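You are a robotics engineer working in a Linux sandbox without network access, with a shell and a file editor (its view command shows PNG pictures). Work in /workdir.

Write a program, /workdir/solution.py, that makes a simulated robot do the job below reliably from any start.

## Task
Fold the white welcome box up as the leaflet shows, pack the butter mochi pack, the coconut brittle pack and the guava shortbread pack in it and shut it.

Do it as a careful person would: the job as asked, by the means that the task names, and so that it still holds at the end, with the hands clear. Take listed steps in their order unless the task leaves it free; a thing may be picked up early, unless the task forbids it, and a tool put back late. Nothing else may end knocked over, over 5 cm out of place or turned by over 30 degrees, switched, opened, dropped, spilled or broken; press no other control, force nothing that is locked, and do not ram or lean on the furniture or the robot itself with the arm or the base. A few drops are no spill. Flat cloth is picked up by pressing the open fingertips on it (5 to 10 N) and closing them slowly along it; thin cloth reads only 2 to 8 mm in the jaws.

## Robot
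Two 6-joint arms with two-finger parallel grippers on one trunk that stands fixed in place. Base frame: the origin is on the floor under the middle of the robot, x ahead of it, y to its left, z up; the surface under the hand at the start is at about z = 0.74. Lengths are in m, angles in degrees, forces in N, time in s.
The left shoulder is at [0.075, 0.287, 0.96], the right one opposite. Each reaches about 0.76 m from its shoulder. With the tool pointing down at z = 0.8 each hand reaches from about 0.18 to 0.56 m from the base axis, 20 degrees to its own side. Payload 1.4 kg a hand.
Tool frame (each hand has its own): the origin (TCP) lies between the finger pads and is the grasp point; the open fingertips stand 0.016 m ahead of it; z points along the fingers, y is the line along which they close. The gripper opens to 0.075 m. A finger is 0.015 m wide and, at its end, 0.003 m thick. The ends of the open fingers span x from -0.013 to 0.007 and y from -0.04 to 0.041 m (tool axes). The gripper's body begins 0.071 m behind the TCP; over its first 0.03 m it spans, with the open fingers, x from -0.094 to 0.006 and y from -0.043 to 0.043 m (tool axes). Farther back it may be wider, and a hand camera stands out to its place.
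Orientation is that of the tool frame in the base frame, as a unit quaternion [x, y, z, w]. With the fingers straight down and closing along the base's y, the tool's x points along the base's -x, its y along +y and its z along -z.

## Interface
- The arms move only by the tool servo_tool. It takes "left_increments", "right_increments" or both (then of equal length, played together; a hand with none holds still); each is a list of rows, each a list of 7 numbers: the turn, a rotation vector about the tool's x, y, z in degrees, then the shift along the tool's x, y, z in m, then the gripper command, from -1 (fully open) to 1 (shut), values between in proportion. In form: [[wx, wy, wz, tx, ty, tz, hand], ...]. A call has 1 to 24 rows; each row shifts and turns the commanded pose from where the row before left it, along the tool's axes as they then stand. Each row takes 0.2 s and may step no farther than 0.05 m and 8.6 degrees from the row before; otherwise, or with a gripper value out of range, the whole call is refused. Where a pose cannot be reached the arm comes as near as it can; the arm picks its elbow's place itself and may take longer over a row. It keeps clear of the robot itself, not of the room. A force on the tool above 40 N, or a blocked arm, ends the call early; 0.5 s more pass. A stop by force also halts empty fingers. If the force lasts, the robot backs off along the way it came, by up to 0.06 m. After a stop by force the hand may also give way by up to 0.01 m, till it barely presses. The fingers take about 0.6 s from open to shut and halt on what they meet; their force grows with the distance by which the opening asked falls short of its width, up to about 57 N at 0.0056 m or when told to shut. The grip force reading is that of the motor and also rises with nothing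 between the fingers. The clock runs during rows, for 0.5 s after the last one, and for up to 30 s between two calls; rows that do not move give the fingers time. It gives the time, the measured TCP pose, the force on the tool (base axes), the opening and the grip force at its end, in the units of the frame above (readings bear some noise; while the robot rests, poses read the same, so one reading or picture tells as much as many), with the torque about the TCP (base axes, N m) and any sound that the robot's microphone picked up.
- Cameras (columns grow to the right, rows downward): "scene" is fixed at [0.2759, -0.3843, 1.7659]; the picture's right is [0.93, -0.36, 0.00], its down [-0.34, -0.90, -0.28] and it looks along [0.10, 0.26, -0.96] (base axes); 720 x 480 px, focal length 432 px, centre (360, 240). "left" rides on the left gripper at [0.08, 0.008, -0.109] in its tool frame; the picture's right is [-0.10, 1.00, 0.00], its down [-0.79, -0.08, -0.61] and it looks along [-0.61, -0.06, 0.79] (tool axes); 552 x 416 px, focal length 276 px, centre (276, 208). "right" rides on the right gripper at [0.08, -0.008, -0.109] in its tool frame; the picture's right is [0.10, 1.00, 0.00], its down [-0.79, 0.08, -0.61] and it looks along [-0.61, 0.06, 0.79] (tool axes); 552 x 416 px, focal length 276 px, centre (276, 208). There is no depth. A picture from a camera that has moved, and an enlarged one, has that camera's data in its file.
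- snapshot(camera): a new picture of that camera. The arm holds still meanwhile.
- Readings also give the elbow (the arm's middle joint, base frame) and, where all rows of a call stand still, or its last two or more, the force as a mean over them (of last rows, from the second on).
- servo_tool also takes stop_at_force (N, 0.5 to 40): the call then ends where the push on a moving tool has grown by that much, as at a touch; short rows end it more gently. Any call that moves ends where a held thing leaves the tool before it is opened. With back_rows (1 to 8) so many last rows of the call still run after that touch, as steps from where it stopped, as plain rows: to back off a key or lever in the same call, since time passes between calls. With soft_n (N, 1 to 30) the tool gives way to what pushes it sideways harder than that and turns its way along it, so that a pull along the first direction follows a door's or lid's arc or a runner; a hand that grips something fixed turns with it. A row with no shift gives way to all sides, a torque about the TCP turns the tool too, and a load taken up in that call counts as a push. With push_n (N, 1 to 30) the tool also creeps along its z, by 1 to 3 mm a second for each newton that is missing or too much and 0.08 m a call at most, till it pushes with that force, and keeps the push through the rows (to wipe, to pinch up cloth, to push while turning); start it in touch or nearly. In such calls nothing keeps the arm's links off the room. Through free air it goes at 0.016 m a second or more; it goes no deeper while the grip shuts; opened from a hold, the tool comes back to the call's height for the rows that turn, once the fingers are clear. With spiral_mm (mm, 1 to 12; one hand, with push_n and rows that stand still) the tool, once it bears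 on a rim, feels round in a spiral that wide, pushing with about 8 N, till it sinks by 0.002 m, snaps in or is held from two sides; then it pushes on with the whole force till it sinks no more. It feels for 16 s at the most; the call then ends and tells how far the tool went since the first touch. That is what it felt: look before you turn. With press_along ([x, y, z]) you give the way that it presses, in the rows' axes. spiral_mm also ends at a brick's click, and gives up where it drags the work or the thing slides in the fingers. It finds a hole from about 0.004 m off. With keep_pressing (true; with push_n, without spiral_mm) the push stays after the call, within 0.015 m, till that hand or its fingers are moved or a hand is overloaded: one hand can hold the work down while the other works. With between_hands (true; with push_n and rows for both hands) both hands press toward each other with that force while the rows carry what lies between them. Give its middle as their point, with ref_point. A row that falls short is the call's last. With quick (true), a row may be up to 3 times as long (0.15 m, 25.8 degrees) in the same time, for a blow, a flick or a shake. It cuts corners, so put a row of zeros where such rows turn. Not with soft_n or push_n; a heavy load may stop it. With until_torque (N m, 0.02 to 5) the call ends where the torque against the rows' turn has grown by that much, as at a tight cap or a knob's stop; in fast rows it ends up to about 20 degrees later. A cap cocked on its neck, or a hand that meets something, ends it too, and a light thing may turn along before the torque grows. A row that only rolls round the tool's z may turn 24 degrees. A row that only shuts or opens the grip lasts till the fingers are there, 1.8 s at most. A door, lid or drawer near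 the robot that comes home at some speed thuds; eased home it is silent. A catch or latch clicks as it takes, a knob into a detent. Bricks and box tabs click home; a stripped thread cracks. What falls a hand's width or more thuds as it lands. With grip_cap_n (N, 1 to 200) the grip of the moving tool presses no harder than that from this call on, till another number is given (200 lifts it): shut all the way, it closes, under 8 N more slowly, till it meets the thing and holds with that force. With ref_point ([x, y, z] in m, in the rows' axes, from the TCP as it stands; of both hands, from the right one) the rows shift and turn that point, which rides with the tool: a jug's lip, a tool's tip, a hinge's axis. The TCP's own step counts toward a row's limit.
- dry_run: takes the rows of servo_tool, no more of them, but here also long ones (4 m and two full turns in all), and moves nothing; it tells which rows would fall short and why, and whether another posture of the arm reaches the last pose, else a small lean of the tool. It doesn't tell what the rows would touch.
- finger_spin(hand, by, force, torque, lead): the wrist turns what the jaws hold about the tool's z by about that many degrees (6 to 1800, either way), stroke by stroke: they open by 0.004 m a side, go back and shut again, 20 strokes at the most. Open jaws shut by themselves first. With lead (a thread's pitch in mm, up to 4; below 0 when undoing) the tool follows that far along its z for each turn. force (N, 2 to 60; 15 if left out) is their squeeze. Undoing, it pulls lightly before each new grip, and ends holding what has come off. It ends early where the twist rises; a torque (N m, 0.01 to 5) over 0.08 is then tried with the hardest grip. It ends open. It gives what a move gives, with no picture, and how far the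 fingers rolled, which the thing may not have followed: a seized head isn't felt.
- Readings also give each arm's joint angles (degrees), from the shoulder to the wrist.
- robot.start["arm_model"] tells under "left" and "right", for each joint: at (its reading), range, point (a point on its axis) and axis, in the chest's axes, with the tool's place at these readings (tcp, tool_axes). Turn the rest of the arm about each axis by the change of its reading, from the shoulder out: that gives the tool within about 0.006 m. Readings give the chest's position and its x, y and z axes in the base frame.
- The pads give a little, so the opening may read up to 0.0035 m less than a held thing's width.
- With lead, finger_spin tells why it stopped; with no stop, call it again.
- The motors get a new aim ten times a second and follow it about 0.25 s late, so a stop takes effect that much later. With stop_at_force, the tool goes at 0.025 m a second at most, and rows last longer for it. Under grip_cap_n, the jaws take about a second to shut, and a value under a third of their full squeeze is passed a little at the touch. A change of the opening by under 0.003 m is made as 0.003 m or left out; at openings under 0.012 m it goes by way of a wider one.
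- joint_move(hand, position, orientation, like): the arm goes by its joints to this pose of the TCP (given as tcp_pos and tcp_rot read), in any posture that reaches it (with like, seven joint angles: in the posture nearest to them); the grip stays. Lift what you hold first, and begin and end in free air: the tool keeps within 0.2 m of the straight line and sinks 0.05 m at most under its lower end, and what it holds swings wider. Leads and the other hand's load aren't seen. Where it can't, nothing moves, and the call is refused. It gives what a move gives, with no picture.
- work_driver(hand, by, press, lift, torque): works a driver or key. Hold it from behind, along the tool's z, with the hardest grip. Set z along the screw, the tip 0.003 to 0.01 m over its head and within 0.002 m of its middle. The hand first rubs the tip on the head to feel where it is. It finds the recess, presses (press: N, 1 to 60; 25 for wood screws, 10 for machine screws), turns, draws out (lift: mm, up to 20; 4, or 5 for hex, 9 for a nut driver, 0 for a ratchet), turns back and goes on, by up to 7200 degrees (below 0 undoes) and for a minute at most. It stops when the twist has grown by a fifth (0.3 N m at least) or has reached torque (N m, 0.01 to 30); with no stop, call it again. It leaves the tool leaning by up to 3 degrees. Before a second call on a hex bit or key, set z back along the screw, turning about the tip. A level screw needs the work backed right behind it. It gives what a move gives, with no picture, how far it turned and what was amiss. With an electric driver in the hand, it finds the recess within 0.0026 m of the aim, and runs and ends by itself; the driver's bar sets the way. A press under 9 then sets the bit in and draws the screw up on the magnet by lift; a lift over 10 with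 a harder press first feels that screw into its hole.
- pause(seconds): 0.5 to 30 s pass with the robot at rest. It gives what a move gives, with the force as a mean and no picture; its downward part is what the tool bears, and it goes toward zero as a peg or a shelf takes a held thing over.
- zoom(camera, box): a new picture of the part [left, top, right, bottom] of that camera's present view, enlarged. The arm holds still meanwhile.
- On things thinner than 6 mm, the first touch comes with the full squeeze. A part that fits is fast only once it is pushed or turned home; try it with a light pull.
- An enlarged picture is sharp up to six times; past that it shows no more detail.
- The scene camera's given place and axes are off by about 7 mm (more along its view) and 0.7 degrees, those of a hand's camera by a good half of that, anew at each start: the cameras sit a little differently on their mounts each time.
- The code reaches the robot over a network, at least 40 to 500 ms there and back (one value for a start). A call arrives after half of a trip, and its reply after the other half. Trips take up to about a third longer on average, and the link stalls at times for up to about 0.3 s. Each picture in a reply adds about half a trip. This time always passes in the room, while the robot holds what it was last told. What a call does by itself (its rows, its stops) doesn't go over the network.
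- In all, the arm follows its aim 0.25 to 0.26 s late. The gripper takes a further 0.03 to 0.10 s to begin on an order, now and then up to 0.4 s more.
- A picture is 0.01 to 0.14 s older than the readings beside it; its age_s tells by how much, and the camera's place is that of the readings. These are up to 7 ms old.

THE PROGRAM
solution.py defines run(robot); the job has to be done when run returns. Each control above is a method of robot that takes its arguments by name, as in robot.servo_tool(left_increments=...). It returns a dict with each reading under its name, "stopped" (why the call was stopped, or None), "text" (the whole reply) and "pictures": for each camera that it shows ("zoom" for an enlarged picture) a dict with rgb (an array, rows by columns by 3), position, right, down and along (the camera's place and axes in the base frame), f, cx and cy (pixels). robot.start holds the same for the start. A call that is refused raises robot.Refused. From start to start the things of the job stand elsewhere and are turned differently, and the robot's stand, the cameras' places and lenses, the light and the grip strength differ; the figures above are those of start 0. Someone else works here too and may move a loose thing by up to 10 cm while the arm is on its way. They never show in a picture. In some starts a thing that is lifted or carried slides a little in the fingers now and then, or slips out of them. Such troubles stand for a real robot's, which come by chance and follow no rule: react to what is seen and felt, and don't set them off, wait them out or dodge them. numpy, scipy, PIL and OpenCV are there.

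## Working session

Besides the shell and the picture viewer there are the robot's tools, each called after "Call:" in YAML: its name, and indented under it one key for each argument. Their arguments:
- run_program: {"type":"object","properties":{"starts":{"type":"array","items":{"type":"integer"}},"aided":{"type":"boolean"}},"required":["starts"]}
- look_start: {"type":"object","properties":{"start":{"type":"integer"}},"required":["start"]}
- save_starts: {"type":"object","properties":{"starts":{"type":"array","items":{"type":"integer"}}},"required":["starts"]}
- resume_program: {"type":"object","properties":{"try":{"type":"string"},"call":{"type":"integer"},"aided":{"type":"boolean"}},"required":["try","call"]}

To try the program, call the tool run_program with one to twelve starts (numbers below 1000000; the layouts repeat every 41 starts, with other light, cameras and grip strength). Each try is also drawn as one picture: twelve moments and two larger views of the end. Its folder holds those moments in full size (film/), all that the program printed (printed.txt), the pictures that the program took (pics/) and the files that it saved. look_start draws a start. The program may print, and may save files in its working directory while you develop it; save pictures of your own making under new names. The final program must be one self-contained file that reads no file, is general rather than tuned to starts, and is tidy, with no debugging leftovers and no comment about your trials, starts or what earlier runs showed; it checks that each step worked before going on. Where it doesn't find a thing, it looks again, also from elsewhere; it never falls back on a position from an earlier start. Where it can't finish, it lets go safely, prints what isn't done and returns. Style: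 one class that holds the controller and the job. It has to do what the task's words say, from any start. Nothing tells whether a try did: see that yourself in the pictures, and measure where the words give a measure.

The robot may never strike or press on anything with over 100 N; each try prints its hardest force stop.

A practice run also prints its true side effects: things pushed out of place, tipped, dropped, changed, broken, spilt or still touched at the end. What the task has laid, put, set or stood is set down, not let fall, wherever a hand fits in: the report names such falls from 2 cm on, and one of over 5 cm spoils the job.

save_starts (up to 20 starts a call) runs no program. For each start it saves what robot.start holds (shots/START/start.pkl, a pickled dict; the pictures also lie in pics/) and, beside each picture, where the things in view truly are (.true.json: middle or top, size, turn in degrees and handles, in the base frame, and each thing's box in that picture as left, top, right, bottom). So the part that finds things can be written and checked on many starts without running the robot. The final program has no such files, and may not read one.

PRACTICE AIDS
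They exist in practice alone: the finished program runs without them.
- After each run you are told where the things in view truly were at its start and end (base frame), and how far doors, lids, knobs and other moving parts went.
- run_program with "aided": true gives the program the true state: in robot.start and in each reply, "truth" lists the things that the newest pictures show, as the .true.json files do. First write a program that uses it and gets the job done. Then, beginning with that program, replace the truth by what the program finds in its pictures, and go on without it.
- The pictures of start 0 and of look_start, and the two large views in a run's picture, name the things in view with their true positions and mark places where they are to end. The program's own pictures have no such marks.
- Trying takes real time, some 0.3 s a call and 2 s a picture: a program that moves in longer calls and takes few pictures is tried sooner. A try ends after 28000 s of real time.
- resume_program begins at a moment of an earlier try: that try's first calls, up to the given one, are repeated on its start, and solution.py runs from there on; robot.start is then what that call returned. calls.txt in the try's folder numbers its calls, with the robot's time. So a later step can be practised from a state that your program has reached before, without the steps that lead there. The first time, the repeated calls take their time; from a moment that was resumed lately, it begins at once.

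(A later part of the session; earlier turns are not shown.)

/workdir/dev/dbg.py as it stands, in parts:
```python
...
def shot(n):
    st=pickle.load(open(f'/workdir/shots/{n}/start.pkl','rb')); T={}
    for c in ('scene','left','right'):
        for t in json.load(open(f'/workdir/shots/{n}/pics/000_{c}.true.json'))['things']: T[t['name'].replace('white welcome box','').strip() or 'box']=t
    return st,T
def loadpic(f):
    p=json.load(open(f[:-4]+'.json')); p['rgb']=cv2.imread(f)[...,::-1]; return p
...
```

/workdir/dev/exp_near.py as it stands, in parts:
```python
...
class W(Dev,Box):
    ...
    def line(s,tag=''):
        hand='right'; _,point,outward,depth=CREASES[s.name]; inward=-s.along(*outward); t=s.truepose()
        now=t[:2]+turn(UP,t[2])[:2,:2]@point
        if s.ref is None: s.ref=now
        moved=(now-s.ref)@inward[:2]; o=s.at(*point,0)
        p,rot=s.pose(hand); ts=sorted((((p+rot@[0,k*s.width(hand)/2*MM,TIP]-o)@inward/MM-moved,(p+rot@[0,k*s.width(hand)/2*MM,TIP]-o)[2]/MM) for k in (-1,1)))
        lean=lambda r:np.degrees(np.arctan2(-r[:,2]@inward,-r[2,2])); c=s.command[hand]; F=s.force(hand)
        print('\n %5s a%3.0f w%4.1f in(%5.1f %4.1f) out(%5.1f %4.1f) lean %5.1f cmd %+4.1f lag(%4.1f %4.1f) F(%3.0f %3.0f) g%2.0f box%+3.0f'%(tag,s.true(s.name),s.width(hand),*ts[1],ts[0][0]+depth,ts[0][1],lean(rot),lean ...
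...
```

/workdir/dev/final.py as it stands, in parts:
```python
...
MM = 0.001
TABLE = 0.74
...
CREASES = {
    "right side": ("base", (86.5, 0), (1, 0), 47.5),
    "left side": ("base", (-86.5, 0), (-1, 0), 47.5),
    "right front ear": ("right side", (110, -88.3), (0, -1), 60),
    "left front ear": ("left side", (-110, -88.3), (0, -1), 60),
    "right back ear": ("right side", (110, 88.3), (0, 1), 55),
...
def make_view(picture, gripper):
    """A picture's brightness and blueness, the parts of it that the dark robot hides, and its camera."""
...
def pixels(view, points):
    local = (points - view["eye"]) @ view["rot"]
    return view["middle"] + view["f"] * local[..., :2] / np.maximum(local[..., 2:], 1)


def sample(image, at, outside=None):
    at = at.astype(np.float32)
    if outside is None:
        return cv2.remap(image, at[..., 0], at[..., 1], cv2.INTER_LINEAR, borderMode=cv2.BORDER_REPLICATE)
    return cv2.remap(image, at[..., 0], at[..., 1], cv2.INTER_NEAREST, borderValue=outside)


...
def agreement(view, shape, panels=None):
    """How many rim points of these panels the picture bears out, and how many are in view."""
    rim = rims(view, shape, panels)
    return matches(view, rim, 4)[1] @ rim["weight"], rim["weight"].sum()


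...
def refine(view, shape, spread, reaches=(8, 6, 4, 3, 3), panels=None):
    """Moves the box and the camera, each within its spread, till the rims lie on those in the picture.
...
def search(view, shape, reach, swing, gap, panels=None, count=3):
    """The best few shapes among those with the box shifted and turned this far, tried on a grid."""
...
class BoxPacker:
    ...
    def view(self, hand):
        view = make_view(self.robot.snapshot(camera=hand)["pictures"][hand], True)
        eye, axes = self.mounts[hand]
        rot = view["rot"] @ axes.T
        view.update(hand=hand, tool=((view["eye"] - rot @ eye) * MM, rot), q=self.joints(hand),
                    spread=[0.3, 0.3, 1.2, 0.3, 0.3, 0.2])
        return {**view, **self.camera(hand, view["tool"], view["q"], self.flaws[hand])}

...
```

```bash
cd /workdir; sed -n 140,440p solution.py; cat dev/dbg.py; cat dev/t_desk3.py; cat dev/build.py
```

```text
    rows = []
    for name, corners in [(name, outline(name)) for name in PANELS] + [("base", outline(h + " slot")) for h in HANDS]:
        hinges = [(k, *crease[1:3]) for k, (child, crease) in enumerate(CREASES.items()) if name in (child, crease[0])]
        for a, b in zip(corners, np.roll(corners, -1, 0)):
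            count, out = int(np.linalg.norm(b - a) / gap), unit([b[1] - a[1], a[0] - b[0]])
            for i in range(count):
                point = a + (b - a) * (i + 0.5) / count
                on = [k for k, pin, way in hinges if abs((point - pin) @ way) < 0.5 and abs(out @ way) > 0.99]
                rows.append((PANELS.index(name), *point + 0.35 * out, *out, max(on + [-1])))
    rows = np.array(rows, float)
    return rows[:, 0].astype(int), rows[:, 1:3], rows[:, 3:5], rows[:, 5].astype(int)


def hull_lines(name):
    hull = cv2.convexHull(outline(name).astype(np.float32))[:, 0].astype(float)
    out = np.array([unit((b[1] - a[1], a[0] - b[0])) for a, b in zip(hull, np.roll(hull, -1, 0))])
    return out, np.sum(out * hull, 1)


RIM_PANEL, RIM_PLACE, RIM_OUT, RIM_CREASE = rim_points()
HULLS = [hull_lines(name) for name in PANELS]
CARRIED = np.array([carried([crease]) for crease in CREASES]).T


# -------------------------------------------------------------------- pictures (lengths in mm)

def make_view(picture, gripper):
    """A picture's brightness and blueness, the parts of it that the dark robot hides, and its camera."""
    rgb = cv2.GaussianBlur(np.array(picture["rgb"], np.float32), (0, 0), 0.8) + 6
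    light, blue = np.log(rgb.mean(2)), np.log(2 * rgb[..., 2] / (rgb[..., 0] + rgb[..., 1]))
    dark = (light < np.percentile(light, 85) - 0.9).astype(np.uint8)
    blind = cv2.dilate(cv2.morphologyEx(dark, cv2.MORPH_OPEN, np.ones((7, 7))), np.ones((3, 3)))
    if gripper:
        blind[300:] = 1
    axes = np.array([picture[key] for key in ("right", "down", "along")]).T
    return dict(rgb=rgb, light=light, blue=blue, blind=blind, f=float(picture["f"]),
                middle=np.array([picture["cx"], picture["cy"]]) - 0.5,
                eye=np.array(picture["position"]) / MM, rot=Rotation.from_matrix(axes).as_matrix())


def displaced(view, error):
    """The view with its camera shifted and turned about its pivot."""
    rot = spin(error[3:])
    return {**view, "eye": view["pivot"] + error[:3] + rot @ (view["eye"] - view["pivot"]),
            "rot": rot @ view["rot"], "pivot": view["pivot"] + error[:3]}


def pixels(view, points):
    local = (points - view["eye"]) @ view["rot"]
    return view["middle"] + view["f"] * local[..., :2] / np.maximum(local[..., 2:], 1)


def sample(image, at, outside=None):
    at = at.astype(np.float32)
    if outside is None:
        return cv2.remap(image, at[..., 0], at[..., 1], cv2.INTER_LINEAR, borderMode=cv2.BORDER_REPLICATE)
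    return cv2.remap(image, at[..., 0], at[..., 1], cv2.INTER_NEAREST, borderValue=outside)


def crossings(rots, shifts, eye, points):
    """For each panel and point: how far beyond the point the line of sight meets the panel (nan: nowhere)."""
    beyond = np.full((len(rots), len(points)), np.nan)
    length = np.linalg.norm(points - eye, axis=1)
    for k, (rot, shift, (out, limit)) in enumerate(zip(rots, shifts, HULLS)):
        start, ray = (eye - shift) @ rot, (points - eye) @ rot
        share = (CARD * (start[2] > CARD / 2) - start[2]) / (ray[:, 2] + 1e-9)
        inside = np.all((start[:2] + share[:, None] * ray[:, :2]) @ out.T < limit, 1) & (share > 0)
        beyond[k, inside] = ((share - 1) * length)[inside]
    return beyond


def rims(view, shape, panels=None, anywhere=False):
    """The rim points of these panels that no other panel hides, with their places and normals in the picture."""
    rots, shifts = layout(shape)
    inner = np.einsum("ki,ki->k", view["eye"] - shifts, rots[:, :, 2]) > CARD / 2
    wanted = (RIM_CREASE < 0) | (shape[3:][RIM_CREASE] > 35) & ~inner[RIM_PANEL]
    index = np.flatnonzero(wanted & (True if panels is None else panels[RIM_PANEL]))
    own = RIM_PANEL[index]
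    points = np.einsum("nij,nj->ni", rots[own], np.c_[RIM_PLACE[index], CARD * inner[own]]) + shifts[own]
    out = np.einsum("nij,nj->ni", rots[own][:, :, :2], RIM_OUT[index])
    at = pixels(view, points)
    tangent = pixels(view, points + np.cross(rots[own][:, :, 2], out)) - at
    scale = np.linalg.norm(tangent, axis=1) + 1e-9
    normal = tangent[:, ::-1] * [1, -1] / scale[:, None]
    facing = np.sum(normal * (pixels(view, points + out) - at), 1)
    rim = dict(panel=own, points=points, at=at, normal=normal * np.sign(facing)[:, None], weight=np.minimum(scale, 1))
    keep = ((points - view["eye"]) @ view["rot"][:, 2] > 30) & (np.abs(facing) > 0.05 * scale)
    if not anywhere:
        keep &= np.all((at > 4) & (at < np.array(view["blind"].shape[::-1]) - 5), 1)
        keep[keep] = view["blind"][tuple((at - 4 * rim["normal"])[keep].round().astype(int).T[::-1])] == 0
    rim = {key: value[keep] for key, value in rim.items()}
    others = np.arange(len(PANELS))[:, None] != rim["panel"]
    beside = rim["points"] + 2 * rim["normal"] @ view["rot"][:, :2].T
    rim["backed"] = np.any(others & (crossings(rots, shifts, view["eye"], beside) > -4), 0)
    keep = ~np.any(others & (crossings(rots, shifts, view["eye"], rim["points"]) < -1), 0)
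    return {key: value[keep] for key, value in rim.items()}


def rim_likeness(light, blue, backed):
    """How plainly these steps in brightness and blueness show the white card's rim; 1 is just plain."""
    return np.maximum(blue, 0) / 0.03 + np.where(backed, np.abs(light), np.maximum(light, -0.3 * light)) / 0.1


def squash(likeness):
    return likeness ** 2 / (1 + likeness ** 2)


def matches(view, rim, reach):
    """For each rim point: how many pixels outward the picture shows a rim, and how well that fits (0 to 1)."""
    offsets, normal = np.arange(-reach, reach + 0.1, 0.5), rim["normal"][:, None]
    if not len(normal):
        return np.zeros(0), np.zeros(0)
    grid = rim["at"][:, None] + normal * offsets[:, None]
    steps = [sum(sign * sample(view[channel], grid + side * normal[..., ::-1] * [1, -1] - 1.2 * sign * normal)
                 for side in (-2, 0, 2) for sign in (1, -1)) / 3 for channel in ("light", "blue")]
    likeness = rim_likeness(*steps, rim["backed"][:, None])
    peak = (likeness >= np.roll(likeness, 1, 1)) & (likeness > np.roll(likeness, -1, 1)) & (abs(offsets) < reach)
    peak &= sample(view["blind"], grid - 4 * normal, 1) == 0
    merit = squash(likeness) * peak * np.exp(-0.5 * (offsets / (0.6 * reach)) ** 2)
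    return offsets[merit.argmax(1)], merit.max(1)


def agreement(view, shape, panels=None):
    """How many rim points of these panels the picture bears out, and how many are in view."""
    rim = rims(view, shape, panels)
    return matches(view, rim, 4)[1] @ rim["weight"], rim["weight"].sum()


def breadth(view, shape, name):
    """How broad a panel shows in the picture, in pixels. Seen edge-on, one line passes for all its rims."""
    rot, shift = (part[PANELS.index(name)] for part in layout(shape))
    return min(cv2.minAreaRect(pixels(view, np.insert(outline(name), 2, 0, 1) @ rot.T + shift).astype(np.float32))[1])


def slopes(view, shape, rim):
    """Pixels across each rim point per unit of the shape, and per unit of the camera's error."""
    rots, shifts = layout(shape)
    points = rim["points"]
    local = (points - view["eye"]) @ view["rot"]
    pull = np.c_[rim["normal"], -np.sum(rim["normal"] * local[:, :2], 1) / local[:, 2]]
    pull = view["f"] * pull / local[:, 2:] @ view["rot"].T
    axes = np.einsum("kij,kj->ki", rots[1:], [(c[2][1], -c[2][0], 0) for c in CREASES.values()])
    pins = np.einsum("kij,kj->ki", rots[1:], [(*c[1], CARD / 2) for c in CREASES.values()]) + shifts[1:]
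    folds = np.einsum("nki,ni->nk", np.cross(axes, points[:, None] - pins), pull) * CARRIED[rim["panel"]]
    yaw = np.sum(np.cross(UP, points - shifts[0]) * pull, 1)
    return np.c_[pull[:, :2], np.radians(np.c_[yaw, folds]), -pull, np.radians(np.cross(pull, points - view["pivot"]))]


def refine(view, shape, spread, reaches=(8, 6, 4, 3, 3), panels=None):
    """Moves the box and the camera, each within its spread, till the rims lie on those in the picture.

    Gives the shape, the view with its camera put right, and the information matrix of both."""
    prior, stiffness = np.r_[shape, np.zeros(6)], np.r_[spread, view["spread"]] ** -2.0
    x = prior.copy()
    for reach in reaches:
        seen = displaced(view, x[-6:])
        rim = rims(seen, x[:-6], panels)
        rows, (gaps, merit) = slopes(seen, x[:-6], rim), matches(seen, rim, reach)
        step, width = np.zeros(len(x)), reach / 2
        for _ in range(6):
            trust = 0.3 * merit ** 2 * rim["weight"] / (1 + ((gaps - rows @ step) / width) ** 2) ** 2
            information = np.diag(stiffness) + rows.T @ (rows * trust[:, None])
            step = np.linalg.solve(information, stiffness * (prior - x) + rows.T @ (trust * gaps))
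            width = max(1.2, 0.7 * width)
        x += step
    return x[:-6], displaced(view, x[-6:]), information


def rim_maps(view, slack):
    """For 16 directions: how much each pixel, give or take the slack, looks like a rim that faces that way."""
    light, blue = (np.stack(np.gradient(view[channel])[::-1], -1) * -2.4 for channel in ("light", "blue"))
    maps, blind = [], cv2.dilate(view["blind"], np.ones((7, 7)))
    for angle in np.arange(16) * 22.5:
        normal, tangent = np.float32([cos(angle), sin(angle)]), np.float32([-sin(angle), cos(angle)])
        likeness = (rim_likeness(light @ normal, blue @ normal, False)
                    - 1.5 * rim_likeness(light @ tangent, np.abs(blue @ tangent), True))
        score = squash(np.maximum(cv2.blur(likeness, (3, 3)), 0)) * (blind == 0)
        score = cv2.blur(cv2.dilate(score, np.ones((2 * slack + 1,) * 2)), (slack | 1,) * 2)
        score -= np.where(blind, score, cv2.blur(score, (41, 41)))
        maps.append(np.pad(score[1:-1, 1:-1], 1))
    return np.array(maps)


def search(view, shape, reach, swing, gap, panels=None, count=3):
    """The best few shapes among those with the box shifted and turned this far, tried on a grid."""
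    xs, ys = (np.arange(-r, r + 0.1, gap) for r in np.broadcast_to(reach, 2))
    grid = np.stack(np.meshgrid(xs, ys, [0.0], indexing="ij"), -1).reshape(-1, 3)
    yaws = shape[2] + np.linspace(-swing, swing, 2 * int(np.ceil(swing / (0.4 * gap))) + 1)
    scores = np.zeros((len(yaws), len(grid)))
    maps = rim_maps(view, int(np.ceil(0.5 * gap * view["f"] / np.linalg.norm(view["eye"] - [*shape[:2], TABLE / MM]))))
    for score, yaw in zip(scores, yaws):
        rim = {key: value[::3] for key, value in rims(view, np.r_[shape[:2], yaw, shape[3:]], panels, True).items()}
        way = np.round(np.degrees(np.arctan2(*rim["normal"].T[::-1])) / 22.5).astype(int) % 16
        at = np.clip(pixels(view, rim["points"] + grid[:, None]), 0, np.array(maps.shape[:0:-1]) - 1).round().astype(int)
        score += maps[way, at[..., 1], at[..., 0]] @ rim["weight"]
    shapes = []
    for _ in range(count):
        i, k = np.unravel_index(scores.argmax(), scores.shape)
        shapes.append(np.r_[shape[:2] + grid[k, :2], yaws[i], shape[3:]])
        scores[max(i - 2, 0):i + 3, np.linalg.norm(grid - grid[k], axis=1) < 2.5 * gap] = -np.inf
    return shapes


def fingertip(light, near):
    """The pixel of the tip of the dark finger that points up the picture near this place."""
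    x, y = np.round(near).astype(int)
    patch = cv2.resize(np.exp(light[y - 24:y + 26, x - 24:x + 25]), None, fx=4, fy=4, interpolation=cv2.INTER_CUBIC)
    level = (np.percentile(patch[-16:], 10) + np.median(patch[:80])) / 2
    label = cv2.connectedComponents((patch < level).astype(np.uint8))[1]
    rows, columns = np.nonzero(label == np.bincount(label[-1], label[-1] > 0).argmax())
    return np.array([x - 24 + (columns[rows < rows.min() + 14].mean() - 1.5) / 4, y - 24 + (rows.min() - 2) / 4])


def pack_corners(name, place):
    """The corners (mm) of a pack that lies at this place: x, y and the direction of its length."""
    width, length, height = PACKS[name][0]
    corners = [(x * length / 2, y * width / 2, z) for z in (0, height) for x, y in ((1, 1), (-1, 1), (-1, -1), (1, -1))]
    return corners @ turn(UP, place[2]).T + [*place[:2], TABLE / MM + CARD / 3]


def outside(corners, points):
    """How far the points lie outside the convex hull of these corners, in the plane."""
    hull = corners[cv2.convexHull(corners.astype(np.float32), returnPoints=False)[:, 0]]
    out = (np.roll(hull, -1, 0) - hull)[:, ::-1] * [1, -1]
    out /= np.linalg.norm(out, axis=1)[:, None] + 1e-9
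    return np.max(points @ out.T - np.sum(out * hull, 1), 1)


def find_pack(view, name):
    """The place of a pack on the desk or in the box, and how well its outline fits the picture (0 to 1)."""
    (_, _, height), tint, least = PACKS[name]
    chroma = np.log(view["rgb"][..., ::2] / view["rgb"][..., 1:2])
    chroma -= np.median(chroma[view["light"] > np.percentile(view["light"], 70)], 0)
    along, across = np.moveaxis(chroma @ np.array([tint, (-tint[1], tint[0])]).T / np.dot(tint, tint), -1, 0)
    mask = ((along > least) & (np.abs(across) < 0.1 + 0.3 * along)).astype(np.uint8)
    mask = cv2.morphologyEx(cv2.medianBlur(mask, 3), cv2.MORPH_CLOSE, np.ones((5, 5)))
    best = None, 0.0
    for contour in cv2.findContours(mask, cv2.RETR_EXTERNAL, cv2.CHAIN_APPROX_NONE)[0]:
        if len(contour) < 40:
            continue
        seen = cv2.fillConvexPoly(np.zeros_like(mask), cv2.convexHull(contour), 1)
        edge = cv2.findContours(seen, cv2.RETR_EXTERNAL, cv2.CHAIN_APPROX_NONE)[0][0][:, 0].astype(float)
        rays = np.c_[(edge - view["middle"]) / view["f"], np.ones(len(edge))] @ view["rot"].T
        ground = view["eye"] + rays * (TABLE / MM + 0.7 * height - view["eye"][2]) / np.minimum(rays[:, 2:], -0.05)
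        middle, sides, yaw = cv2.minAreaRect(ground[:, :2].astype(np.float32))
        aslant = np.linalg.norm(middle - view["eye"][:2]) > 1.5 * (view["eye"][2] - TABLE / MM)
        if aslant or not (180 < middle[0] < 730 and -420 < middle[1] < 400 and 25 < min(sides) and 50 < max(sides) < 190):
            continue

        def gaps(place):
            """The coloured patch lies within the pack's outline, and fills it but for what is hidden or printed."""
            beyond = outside(pixels(view, pack_corners(name, place)), edge) + 0.4
            return np.r_[np.where(beyond > 0, 2, 0.7) * beyond, (place[:2] - middle) / 30]

        place = least_squares(gaps, [*middle, yaw + 90 * (sides[1] > sides[0])], loss="cauchy", f_scale=2).x
        hull = cv2.convexHull(pixels(view, pack_corners(name, place)).astype(np.float32))
        fitted = cv2.fillConvexPoly(np.zeros_like(mask), hull.round().astype(np.int32), 1)
        share = np.sum(seen & fitted) / (max(cv2.contourArea(hull), fitted.sum()) + np.sum(seen > fitted))
        if share > best[1]:
            best = place, share
    return best


# -------------------------------------------------------------------- the gripper

def finger_points():
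    """Points on the two shut fingers, in the tool's axes, from the middle of their tips."""
    back = np.arange(0, 0.07, 0.002)
    return np.array([(x, side * (0.003 + 0.21 * b), -b) for b in back
                     for x in (0.007, -0.008 - 0.7 * b) for side in (-1, 1)])


def gripper_points(pose, opening):
    """Points (mm) on the gripper and its camera at this pose."""
    fingers = [(x, side * (opening / 2 + 3 + 0.21 * b), -b) for b in range(0, 90, 3)
               for x in np.linspace(7, -10 - 0.9 * b, 5) for side in (-1, 1)]
    camera = [(x, y, -112) for x in range(40, 101, 5) for y in (-22, 22)]
    return (pose[0] + pose[1][:, 2] * TIP) / MM + np.array(fingers + camera) @ pose[1].T


def pack_pose(place, grip, up=0.0):
    """The tool's pose for a pack at this place; the grip is its pitch, its lean and its shift along the pack."""
    pitch, lean, shift = grip
    axes = turn(UP, place[2])
    rot = axes @ spin([lean, 0, 0]) @ spin([0, pitch, 0]) @ frame(-UP, np.array([1.0, 0, 0]))
    height = max(7, 3 + 30 * abs(sin(lean))) + 7 * abs(sin(pitch)) + up
    return (np.r_[place[:2], height] + axes @ [shift, 0, 0]) * MM + UP * TABLE - rot[:, 2] * TIP, rot


def vantages(name):
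    """Two spots from which a crease's angle shows well: over it, and well inside it."""
    _, (_, y), (across, along), _ = CREASES[name]
    if across:
        return [(across * x, min(y + 85, 250), 90) for x in (95, -38)]
    return [(0, y - along * inside, 0) for inside in (15, 130)]


class BoxPacker:
    """The controller for both arms, and the job. Places in the box's frame and openings are in mm, all else in m."""

    def __init__(self, robot):
from eyes import *
import pickle,json,time
np.set_printoptions(precision=1,suppress=True,linewidth=200)
def show(view,shape,text=''):
    im=np.clip(view['rgb']-6,0,255)[...,::-1].astype('u1').copy(); rim=rims(view,shape)
    for p,s in zip(rim['at'],matches(view,rim,4)[1]): cv2.circle(im,tuple((p*8).astype(int).tolist()),7,(0,150,0) if s>0.5 else (0,0,255),-1,cv2.LINE_AA,3)
    cv2.putText(im,text,(4,im.shape[0]-8),0,0.55,(0,255,255),1); return im
def sheet(ims,cols,out='/workdir/pics/t.png',W=None):
    W=W or 1500//cols; H=W*3//4; o=[]
    for k,i in enumerate(ims):
        s=min(W/i.shape[1],H/i.shape[0]); i=cv2.resize(i,None,fx=s,fy=s,interpolation=cv2.INTER_AREA if s<1 else cv2.INTER_CUBIC)
        c=np.zeros((H,W,3),np.uint8); c[:i.shape[0],:i.shape[1]]=i[:H,:W]; o.append(c)
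    while len(o)%cols: o.append(np.zeros_like(o[0]))
    cv2.imwrite(out,np.vstack([np.hstack(o[i:i+cols]) for i in range(0,len(o),cols)]))
def shot(n):
    st=pickle.load(open(f'/workdir/shots/{n}/start.pkl','rb')); T={}
    for c in ('scene','left','right'):
        for t in json.load(open(f'/workdir/shots/{n}/pics/000_{c}.true.json'))['things']: T[t['name'].replace('white welcome box','').strip() or 'box']=t
    return st,T
def loadpic(f):
    p=json.load(open(f[:-4]+'.json')); p['rgb']=cv2.imread(f)[...,::-1]; return p
def loadlook(f):
    d=pickle.load(open(f,'rb'))
    if 'view' in d: d['views']=[{**d['view'],'raw':d['rgb']}]
    d['views']=[{**make_view(dict(rgb=v['raw'],right=v['rot'][:,0],down=v['rot'][:,1],along=v['rot'][:,2],position=v['eye']*MM,f=v['f'],cx=0,cy=0),'hand' in v),**v} for v in d['views']]
    d['view']=d['views'][0]; return d
from dbg import *
import sys
ims=[]
for n in sys.argv[2:]:
    p=loadpic('/workdir/runs/%s/pics/%s_right.png'%(sys.argv[1],n)); v=make_view(p,False)
    xs,ys=np.arange(800,220,-2.),np.arange(-50,-650,-2.)
    P=np.stack(np.broadcast_arrays(xs[:,None],ys[None],740.),-1); at=pixels(v,P)
    im=sample(np.ascontiguousarray(p['rgb'][...,::-1]),at,(0,0,0)).copy()
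    for x in (250,300,600,650,700,750):
        for y0 in range(0,im.shape[1],40): cv2.line(im,(y0,int((800-x)/2)),(y0+6,int((800-x)/2)),(0,255,0),1)
        cv2.putText(im,str(x),(2,int((800-x)/2)),0,0.4,(0,255,255),1)
    cv2.putText(im,n,(40,14),0,0.5,(0,255,255),1); ims.append(im)
while len(ims)%5: ims.append(ims[0]*0)
cv2.imwrite('/workdir/pics/t.png',np.vstack([np.hstack(ims[i:i+5]) for i in range(0,len(ims),5)]))
import re,ast
eyes,arms,box=(open('/workdir/dev/%s.py'%n).read() for n in ('eyes','arms','box'))
a_top,a_cls=arms.split('class Arms:\n'); b_top,b_cls=box.split('class Box(Arms):\n')
a_top=a_top.replace('from eyes import *\n\n',''); b_top=b_top.replace('from arms import *\n\n\n','')
a_cls=a_cls[:a_cls.index('    def note(self')]
head,rest=eyes.split('\n\n\n# -------------------------------------------------------------------- geometry',1)
src=(head+'\n\n'+a_top.rstrip()+'\n\n\n# -------------------------------------------------------------------- geometry'+rest.rstrip()
     +'\n\n\n# -------------------------------------------------------------------- the gripper\n\n'+b_top
     +'class BoxPacker:\n    """The controller for both arms, and the job. Places in the box\'s frame and openings are in mm, all else in m."""\n\n'
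     +a_cls+'    # ---------------------------------------------------------------- folding\n\n'+b_cls.rstrip()
     +'\n\n\ndef run(robot):\n    BoxPacker(robot).work()\n')
src='\n'.join(l for l in src.split('\n') if not re.match(r'\s*(self\.(note|trace|state)\(|print\(\)|self\.fitted)',l) and not l.endswith('# dev'))
ast.parse(src); open('/workdir/dev/final.py','w').write(src); print(len(src.split('\n')),'lines; long:',[i+1 for i,l in enumerate(src.split('\n')) if len(l)>125])
```

```bash
cd /workdir; ls runs/122_start150/ | head; ls runs/122_start150/pics | head -12; ls -d runs/12[12]_* | wc -l; ls runs/*/pics/004_zoom.png | wc -l; grep -n "def find_blank" -A 32 dev/arms.py; cat dev/t_lint.py | head -40; cat dev/t_dry.py
```

```text
calls.txt
film
film.png
pics
printed.txt
solution.py
000_left.json
000_left.png
000_right.json
000_right.png
000_scene.json
000_scene.png
004_zoom.json
004_zoom.png
008_right.json
008_right.png
010_right.json
010_right.png
24
143
357:    def find_blank(self):
358-        """Place and turn of the flat box, from the scene camera or else from the right hand's."""
359-        area = (160, 240), 54, 8
360-        view = self.overview(np.array([0.45, -0.2, TABLE]), (280, 480))
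361-        shape, _, share = self.locate(view, [(LEVEL, *area)], FLAT)
362-        self.note("blank", shape[:3], share)
363-        for y in (-0.2, -0.33, -0.07):
364-            if share < 0.66:
365-                self.hover("right", np.array([0.32, y, 1.0]), frame(-UP, np.array([-1.0, 0, 0])), 75)
366-                view = {**self.view("right"), "spread": [0.3, 0.3, 8, 2.5, 2.5, 0.3]}
367-                shape, _, share = self.locate(view, [(tilt, *area) for tilt in TILTS], FLAT, enough=0.8)
368-                self.note("blank", shape[:3], share)
369-                self.park("right")
370-        if share < 0.66:
371-            raise RuntimeError("the flat box is not to be seen")
372-        return shape[:3]
373-
374-    def get_bearings(self):
375-        """Finds the flat box and calibrates the arms on it; anew if it was moved meanwhile."""
376-        for hand in HANDS:
377-            self.park(hand)
378-        place = self.find_blank()
379-        for _ in range(3):
380-            self.shape[:3] = before = place
381-            self.depth = max(0.605, place[0] * MM + 0.12)
382-            self.inboard = np.clip(place[0] * MM + 0.03, 0.42, 0.49)
383-            done = self.calibrate()
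384-            place = self.find_blank()
385-            if done and np.linalg.norm(place - before) < 10:
386-                return
387-        raise RuntimeError("the hands' cameras cannot make out the box")
388-
389-    def fit(self, view, loose):
import ast,sys,builtins,symtable
src=open(sys.argv[1]).read(); tree=ast.parse(src)
top=symtable.symtable(src,'f','exec')
glob={s.get_name() for s in top.get_symbols() if s.is_assigned() or s.is_imported() or s.is_namespace()}
used=set()
def walk(t,path):
    for s in t.get_symbols():
        n=s.get_name()
        if s.is_global() and s.is_referenced():
            used.add(n)
            if n not in glob and not hasattr(builtins,n): print('undefined',n,path)
    for c in t.get_children(): walk(c,path+[c.get_name()])
walk(top,[])
for s in top.get_symbols():
    if s.is_referenced(): used.add(s.get_name())
print('unused globals',glob-used)
cls=[n for n in tree.body if isinstance(n,ast.ClassDef)][0]
meths={f.name for f in cls.body if isinstance(f,ast.FunctionDef)}
attrs={n.attr for n in ast.walk(cls) if isinstance(n,ast.Attribute) and isinstance(n.value,ast.Name) and n.value.id=='self' and isinstance(n.ctx,ast.Load)}
stored={n.attr for n in ast.walk(cls) if isinstance(n,ast.Attribute) and isinstance(n.value,ast.Name) and n.value.id=='self' and isinstance(n.ctx,ast.Store)}
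print('unused methods',meths-attrs); print('unknown attrs',attrs-meths-stored); print('unused attrs',stored-attrs)
for f in ast.walk(tree):
    if isinstance(f,ast.FunctionDef):
        st={n.id for n in ast.walk(f) if isinstance(n,ast.Name) and isinstance(n.ctx,ast.Store)}|{a.arg for a in f.args.args}
        ld={n.id for n in ast.walk(f) if isinstance(n,ast.Name) and isinstance(n.ctx,ast.Load)}
        u=st-ld-{'_','self'}
        if u: print('unused in',f.name,u)
from fake import *
import sys,time
class B(Box):
    seats=0
    def seat(s): s.heard='click'*s.seats; s.seats+=1; super().seat()
    def transfer(s,name,*plan): print(name[0],plan[0],plan[1],plan[2].round(),plan[3].round(),end=' | '); super().transfer(name,*plan)
import builtins,box; box.print=lambda *a:None; box.find_pack=lambda v,n:(None,0.0)
for n in map(int,sys.argv[1:]):
    j=dry(B,n); print('==',n,j.shape[:3]); t=time.time()
    for f in (j.fold_sides,j.square_sides,j.fold_ears,j.reach_under,j.roll_front,j.pack,j.fold_flap,j.fold_wings,j.shut):
        try: f()
        except RuntimeError as e: print('FAIL',e)
        print(f.__name__,j.robot.n,'%.0fs'%(time.time()-t),end='; ')
    print()
```

```bash
cd /workdir/dev; cat > t_desk4.py <<'E'
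from dbg import *
import glob,sys
fs=sorted(glob.glob('/workdir/runs/12[12]_*/pics/004_zoom.png'))
ims=[]
for f in fs:
    p=loadpic(f); v=make_view(p,False)
    xs,ys=np.arange(760,160,-3.),np.arange(300,-660,-3.)
    P=np.stack(np.broadcast_arrays(xs[:,None],ys[None],740.),-1); at=pixels(v,P)
    im=sample(np.ascontiguousarray(p['rgb'][...,::-1]),at,(0,0,0)).copy()
    for x in (200,250,300,350,600,650,700):
        for y0 in range(0,im.shape[1],60): cv2.line(im,(y0,int((760-x)/3)),(y0+6,int((760-x)/3)),(0,255,0),1)
        cv2.putText(im,str(x),(2,int((760-x)/3)),0,0.35,(0,255,255),1)
    cv2.putText(im,f.split('/')[3],(40,14),0,0.5,(0,255,255),1); ims.append(im)
while len(ims)%5: ims.append(ims[0]*0)
cv2.imwrite('/workdir/pics/t.png',np.vstack([np.hstack(ims[i:i+5]) for i in range(0,len(ims),5)]))
E
python t_desk4.py
```

```text
(no output)
```

View /workdir/pics/t.png

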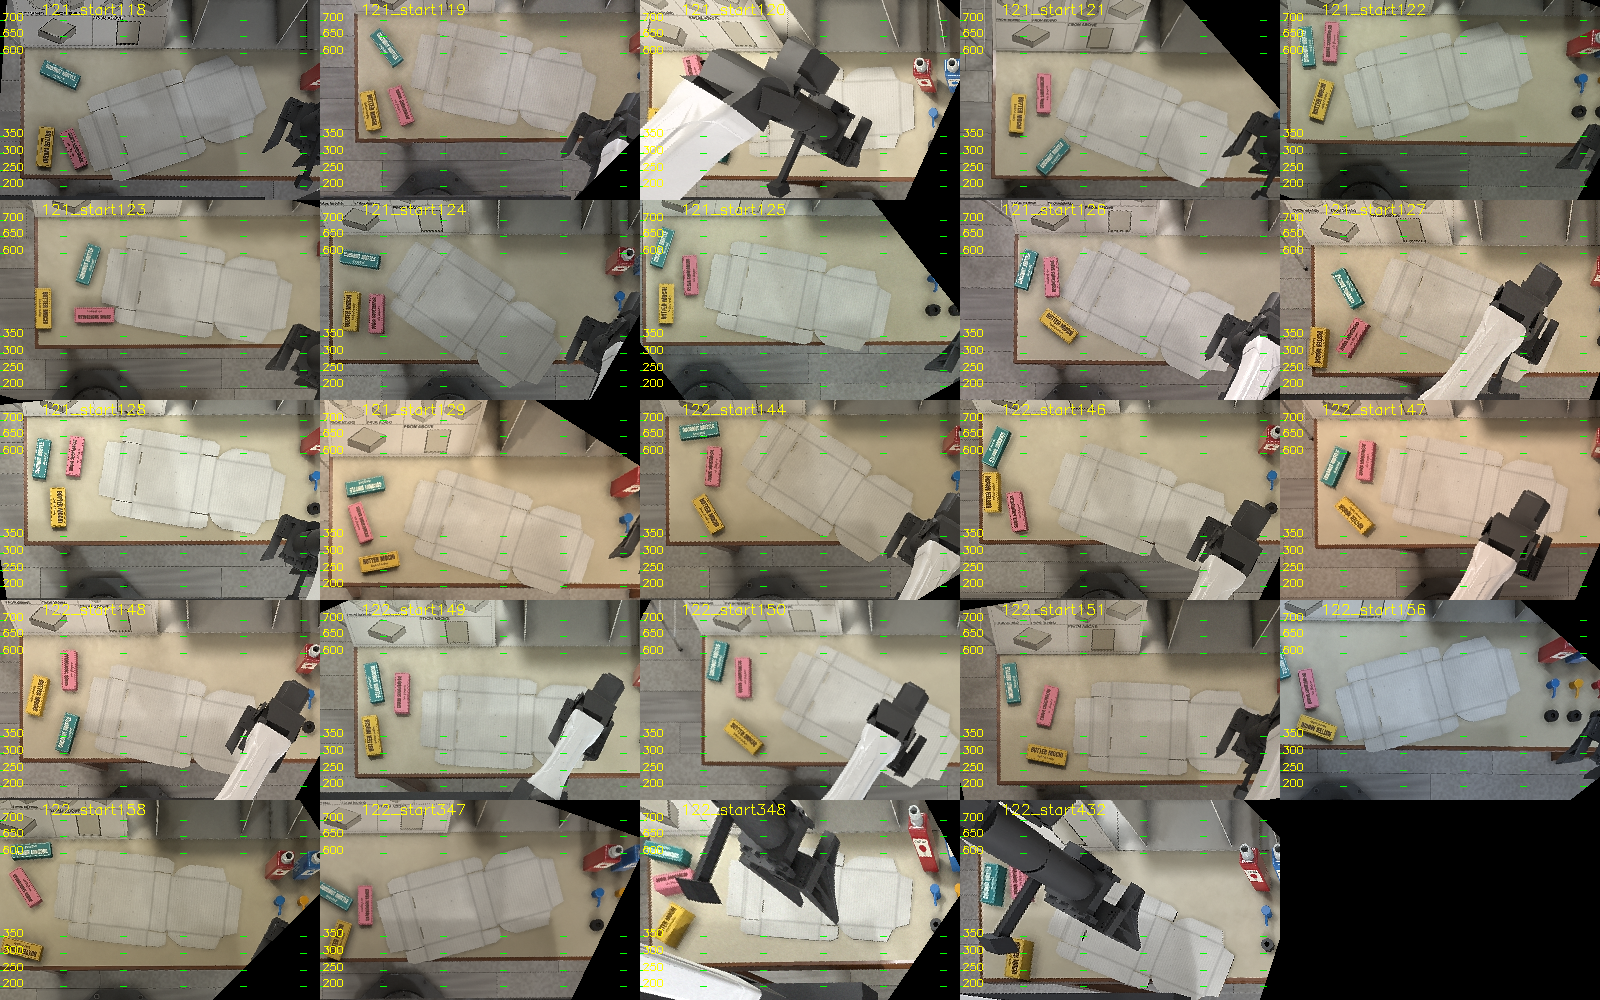

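```bash
cd /workdir/dev; ls ../shots | wc -l; cat > t_desk5.py <<'E'
from dbg import *
import glob,sys,os,re
def desk_edge(view):
    xs, ys = np.arange(170, 390, 2.0), np.arange(-400, 200, 5.0)
    grid = np.stack(np.broadcast_arrays(xs[:, None], ys, TABLE / MM), -1)
    red = sample(np.log(view["rgb"][..., 0] / view["rgb"][..., 1]), pixels(view, grid), 0)
    share = np.mean(red[8:-8] - np.maximum(red[:-16], red[16:]) > 0.1, 1)
    return xs[8:-8] @ share ** 4 / (np.sum(share ** 4)+1e-9), share.max(), np.sort(share[np.abs(xs[8:-8]-xs[8+share.argmax()])>20])[-1]
L={}
for d in glob.glob('/workdir/shots/*'):
    n=int(d.split('/')[-1]); st,T=shot(n)
    lf=[t for k,t in T.items() if 'leaflet' in k]
    if n==0: print([(k,{a:b for a,b in t.items() if a!='box'}) for k,t in T.items() if 'leaflet' in k])
    L.setdefault(n%41,[]).append((n,[round((t.get('middle') or t.get('top'))[0]*1000) for t in lf],round((T['box'].get('middle') or T['box'].get('top'))[0]*1000)))
seen=set()
for f in sorted(glob.glob('/workdir/runs/*/pics/004_zoom.png'),key=lambda f:int(re.search(r'start(\d+)',f)[1])%41):
    n=int(re.search(r'start(\d+)',f)[1])
    if n in seen: continue
    seen.add(n)
    e=desk_edge(make_view(loadpic(f),False))
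    print(n%41,n,'%.0f %.2f %.2f'%e,L.get(n%41,[None])[0][1:])
E
python t_desk5.py
```

```text
20Traceback (most recent call last):
  File "/workdir/dev/t_desk5.py", line 14, in <module>
    L.setdefault(n%41,[]).append((n,[round((t.get('middle') or t.get('top'))[0]*1000) for t in lf],round((T['box'].get('middle') or T['box'].get('top'))[0]*1000)))
                                                                                                         ~~~~~~~~~~~~~~~~~~~~~~~~~~~~~~~~~~~~~~~~~~~~~~~^^^
TypeError: 'NoneType' object is not subscriptable
```

```bash
cd /workdir/dev; python - <<'E'
from dbg import *
st,T=shot(0)
for k,t in T.items():
    if 'leaflet' in k or k=='box' or 'desk' in k or 'table' in k: print(k,t)
print(list(T))
E
ls ../shots
```

```text
box {'name': 'white welcome box', 'centre': [0.503, -0.211, 0.741], 'size': [0.173, 0.183, 0.003], 'yaw': 170.0, 'tilt': 0, 'foot_top_z': [0.74, 0.743], 'box': [196, 143, 342, 266]}
['box', 'butter mochi pack', 'inside', 'coconut brittle pack', 'guava shortbread pack', 'right side', 'right back ear', 'right front ear', 'back wall', 'right lid wing', 'front wall', 'wall top', 'inner wall', 'lid', 'left side', 'left back ear']
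0
1
10
11
12
13
14
15
16
17
18
19
2
3
4
5
6
7
8
9
```

```bash
cd /workdir/dev; cat > t_desk5.py <<'E'
from dbg import *
import glob,sys,os,re
from multiprocessing import Pool
def desk_edge(view):
    xs, ys = np.arange(170, 390, 2.0), np.arange(-400, 200, 5.0)
    grid = np.stack(np.broadcast_arrays(xs[:, None], ys, TABLE / MM), -1)
    red = sample(np.log(view["rgb"][..., 0] / view["rgb"][..., 1]), pixels(view, grid), 0)
    share = np.mean(red[8:-8] - np.maximum(red[:-16], red[16:]) > 0.1, 1)
    return xs[8:-8] @ share ** 4 / (np.sum(share ** 4)+1e-9), share.max(), np.sort(share[np.abs(xs[8:-8]-xs[8+share.argmax()])>20])[-1]
def one(f):
    n=int(re.search(r'start(\d+)',f)[1])
    view=make_view(loadpic(f),False); view={**view, "pivot": view["eye"], "spread": [0.1, 0.1, 8, 0.01, 0.01, 0.01]}
    best=-np.inf,None
    for shape in search(view,np.r_[450.0, -150.0, 180.0, np.zeros(len(CREASES))],(160,240),54,8):
        shape,seen,_=refine(view,shape,np.r_[10, 10, 4, [0.01] * len(CREASES)])
        good,total=agreement(seen,shape)
        if good-0.4*total>best[0]: best=good-0.4*total,shape,seen,good/(total+8)
    _,shape,seen,share=best
    e=desk_edge(seen)
    return '%2d %3d edge %.0f (%.2f %.2f) blank %.0f %.0f %.0f share %.2f rel %.0f'%(n%41,n,*e,*shape[:3],share,shape[0]-e[0])
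fs={}
for f in sorted(glob.glob('/workdir/runs/*/pics/004_zoom.png'),key=lambda f:int(re.search(r'start(\d+)',f)[1])%41):
    fs.setdefault(int(re.search(r'start(\d+)',f)[1]),f)
cv2.setNumThreads(1)
with Pool(os.cpu_count()) as p: print('\n'.join(p.map(one,fs.values())))
E
nproc; time timeout 500 python t_desk5.py
```

```text
2
 0 123 edge 321 (0.97 0.01) blank 499 -206 170 share 0.88 rel 177
 1 124 edge 276 (0.62 0.00) blank 461 -99 145 share 0.78 rel 186
 2  43 edge 317 (0.65 0.09) blank 471 -102 169 share 0.77 rel 154
 2 125 edge 330 (0.79 0.00) blank 483 -95 169 share 0.87 rel 153
 3  44 edge 284 (0.75 0.01) blank 473 -208 154 share 0.86 rel 189
 3   3 edge 280 (0.76 0.01) blank 469 -199 155 share 0.84 rel 189
 3 126 edge 273 (0.75 0.01) blank 461 -207 154 share 0.82 rel 188
 4 127 edge 236 (0.61 0.04) blank 436 -186 158 share 0.67 rel 200
 5  46 edge 324 (1.00 0.01) blank 518 -180 171 share 0.93 rel 194
 5 128 edge 332 (1.00 0.00) blank 526 -197 171 share 0.92 rel 194
 6  47 edge 226 (0.57 0.03) blank 406 -165 161 share 0.62 rel 180
 6 129 edge 205 (0.85 0.02) blank 383 -156 162 share 0.82 rel 178
 7  48 edge 270 (0.90 0.00) blank 427 -179 203 share 0.87 rel 157
 9  50 edge 269 (0.85 0.01) blank 459 -253 146 share 0.71 rel 190
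 9   9 edge 272 (0.83 0.02) blank 463 -238 146 share 0.77 rel 191
11  52 edge 231 (0.59 0.06) blank 454 -177 175 share 0.76 rel 223
12  53 edge 221 (0.90 0.01) blank 462 -227 180 share 0.90 rel 241
13  54 edge 269 (0.68 0.02) blank 407 -209 206 share 0.86 rel 138
13  13 edge 259 (0.66 0.01) blank 399 -221 208 share 0.90 rel 140
15  56 edge 222 (0.69 0.02) blank 377 -140 186 share 0.77 rel 155
16  57 edge 270 (0.68 0.02) blank 414 -188 160 share 0.74 rel 144
17  58 edge 217 (1.00 0.02) blank 404 -192 183 share 0.91 rel 187
18 100 edge 306 (0.73 0.00) blank 467 -249 156 share 0.74 rel 161
19 224 edge 285 (0.88 0.01) blank 432 -90 195 share 0.93 rel 148
19 101 edge 282 (0.46 0.17) blank 432 -75 194 share 0.83 rel 150
19 265 edge 271 (0.88 0.00) blank 420 -66 194 share 0.89 rel 149
19 347 edge 283 (0.86 0.00) blank 431 -75 195 share 0.88 rel 147
19 142 edge 282 (0.78 0.01) blank 432 -75 195 share 0.80 rel 149
19 306 edge 263 (0.78 0.02) blank 412 -71 195 share 0.83 rel 149
19 183 edge 280 (0.88 0.00) blank 428 -69 195 share 0.90 rel 148
20 348 edge 263 (0.84 0.07) blank 477 -163 175 share 0.81 rel 215
20 102 edge 289 (0.63 0.00) blank 499 -173 175 share 0.84 rel 210
20 143 edge 272 (1.00 0.00) blank 482 -146 175 share 0.82 rel 210
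20  20 edge 271 (0.80 0.04) blank 481 -159 174 share 0.74 rel 210
20 225 edge 268 (0.95 0.00) blank 478 -147 175 share 0.83 rel 210
20 266 edge 259 (0.99 0.00) blank 468 -158 175 share 0.87 rel 209
21 144 edge 331 (0.82 0.00) blank 533 -207 147 share 0.81 rel 202
21  21 edge 327 (0.79 0.01) blank 530 -181 148 share 0.86 rel 203
21 103 edge 305 (0.82 0.00) blank 508 -199 148 share 0.78 rel 203
22  22 edge 218 (0.62 0.01) blank 365 -171 158 share 0.87 rel 146
22 186 edge 0 (0.00 0.00) blank 364 -199 157 share 0.82 rel 364
22 432 edge 219 (0.43 0.24) blank 364 -175 158 share 0.82 rel 145
22 145 edge 226 (0.63 0.01) blank 369 -190 157 share 0.85 rel 143
22 104 edge 225 (0.50 0.04) blank 370 -169 157 share 0.72 rel 145
22 391 edge 228 (0.47 0.22) blank 373 -192 158 share 0.82 rel 145
22 350 edge 228 (0.38 0.05) blank 376 -177 158 share 0.83 rel 149
22 268 edge 240 (0.61 0.00) blank 385 -186 158 share 0.82 rel 145
22 227 edge 227 (0.62 0.01) blank 374 -182 158 share 0.84 rel 146
22 309 edge 220 (0.62 0.00) blank 367 -174 158 share 0.82 rel 147
23 146 edge 333 (0.56 0.00) blank 459 -174 161 share 0.79 rel 126
23  64 edge 319 (0.55 0.01) blank 447 -169 161 share 0.82 rel 128
23  23 edge 318 (0.52 0.02) blank 446 -150 161 share 0.76 rel 128
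23 105 edge 322 (0.57 0.01) blank 449 -177 161 share 0.82 rel 127
24 147 edge 322 (0.79 0.02) blank 500 -205 169 share 0.78 rel 178
24  24 edge 337 (0.93 0.00) blank 515 -216 168 share 0.80 rel 178
24 106 edge 316 (0.95 0.01) blank 492 -226 169 share 0.92 rel 176
25  25 edge 273 (0.48 0.17) blank 405 -168 168 share 0.86 rel 133
25 148 edge 279 (0.53 0.02) blank 412 -152 168 share 0.73 rel 133
25 107 edge 259 (0.55 0.02) blank 392 -145 169 share 0.85 rel 133
26 149 edge 232 (0.87 0.02) blank 392 -198 177 share 0.78 rel 160
26 108 edge 224 (0.90 0.01) blank 385 -212 177 share 0.86 rel 161
26  26 edge 241 (0.87 0.03) blank 401 -210 177 share 0.81 rel 159
27 109 edge 283 (0.73 0.02) blank 457 -283 152 share 0.70 rel 174
27  27 edge 263 (0.55 0.02) blank 441 -289 153 share 0.69 rel 178
27 150 edge 268 (0.70 0.02) blank 441 -313 152 share 0.67 rel 173
28  28 edge 227 (0.73 0.01) blank 387 -252 177 share 0.86 rel 160
28  69 edge 245 (0.96 0.01) blank 406 -243 177 share 0.86 rel 161
28 110 edge 215 (0.99 0.02) blank 375 -225 177 share 0.76 rel 160
28 151 edge 212 (0.97 0.01) blank 373 -236 178 share 0.91 rel 161
29  29 edge 323 (0.95 0.00) blank 511 -138 171 share 0.80 rel 188
29 111 edge 327 (0.79 0.03) blank 516 -136 171 share 0.75 rel 189
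30 112 edge 231 (0.97 0.01) blank 399 -212 176 share 0.81 rel 167
30  30 edge 231 (0.95 0.01) blank 399 -219 176 share 0.84 rel 167
31 113 edge 272 (0.80 0.00) blank 468 -247 182 share 0.76 rel 195
31  72 edge 274 (0.88 0.00) blank 469 -229 182 share 0.86 rel 195
31  31 edge 276 (0.51 0.05) blank 472 -234 183 share 0.77 rel 196
32  32 edge 227 (0.93 0.01) blank 375 -226 171 share 0.79 rel 148
32 114 edge 226 (0.96 0.02) blank 374 -229 171 share 0.87 rel 148
32  73 edge 224 (0.27 0.02) blank 367 -232 171 share 0.84 rel 143
33  33 edge 310 (0.87 0.00) blank 458 -83 195 share 0.85 rel 148
33 115 edge 335 (0.87 0.00) blank 482 -86 196 share 0.91 rel 147
33 156 edge 319 (0.86 0.00) blank 467 -73 195 share 0.82 rel 147
34 116 edge 231 (0.56 0.23) blank 393 -135 162 share 0.83 rel 162
34  34 edge 220 (0.42 0.03) blank 384 -128 162 share 0.72 rel 163
35  35 edge 291 (0.51 0.05) blank 503 -41 173 share 0.64 rel 212
35  76 edge 282 (0.91 0.00) blank 492 -73 173 share 0.80 rel 210
35 117 edge 280 (1.00 0.01) blank 488 -55 173 share 0.80 rel 208
35 158 edge 257 (1.00 0.01) blank 465 -65 173 share 0.85 rel 208
36  36 edge 235 (0.74 0.04) blank 392 -140 199 share 0.78 rel 157
36 118 edge 228 (0.92 0.03) blank 384 -140 199 share 0.91 rel 156
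36  77 edge 226 (0.90 0.03) blank 382 -125 199 share 0.86 rel 156
37 119 edge 341 (0.99 0.00) blank 543 -174 168 share 0.82 rel 202
37  37 edge 323 (0.87 0.01) blank 526 -193 168 share 0.80 rel 203
38 120 edge 226 (0.72 0.02) blank 429 -167 182 share 0.68 rel 203
38  38 edge 243 (0.68 0.04) blank 447 -174 183 share 0.69 rel 204
38  79 edge 219 (0.78 0.23) blank 423 -160 183 share 0.67 rel 204
39  39 edge 228 (0.51 0.03) blank 420 -211 160 share 0.87 rel 191
39 121 edge 228 (0.91 0.03) blank 418 -194 158 share 0.81 rel 190
39  80 edge 207 (0.11 0.02) blank 416 -227 159 share 0.84 rel 210
40  40 edge 323 (1.00 0.00) blank 493 -108 195 share 0.85 rel 170
40 122 edge 332 (1.00 0.00) blank 502 -96 194 share 0.87 rel 170
real	1m43.563s
user	3m15.187s
sys	0m3.044s
```

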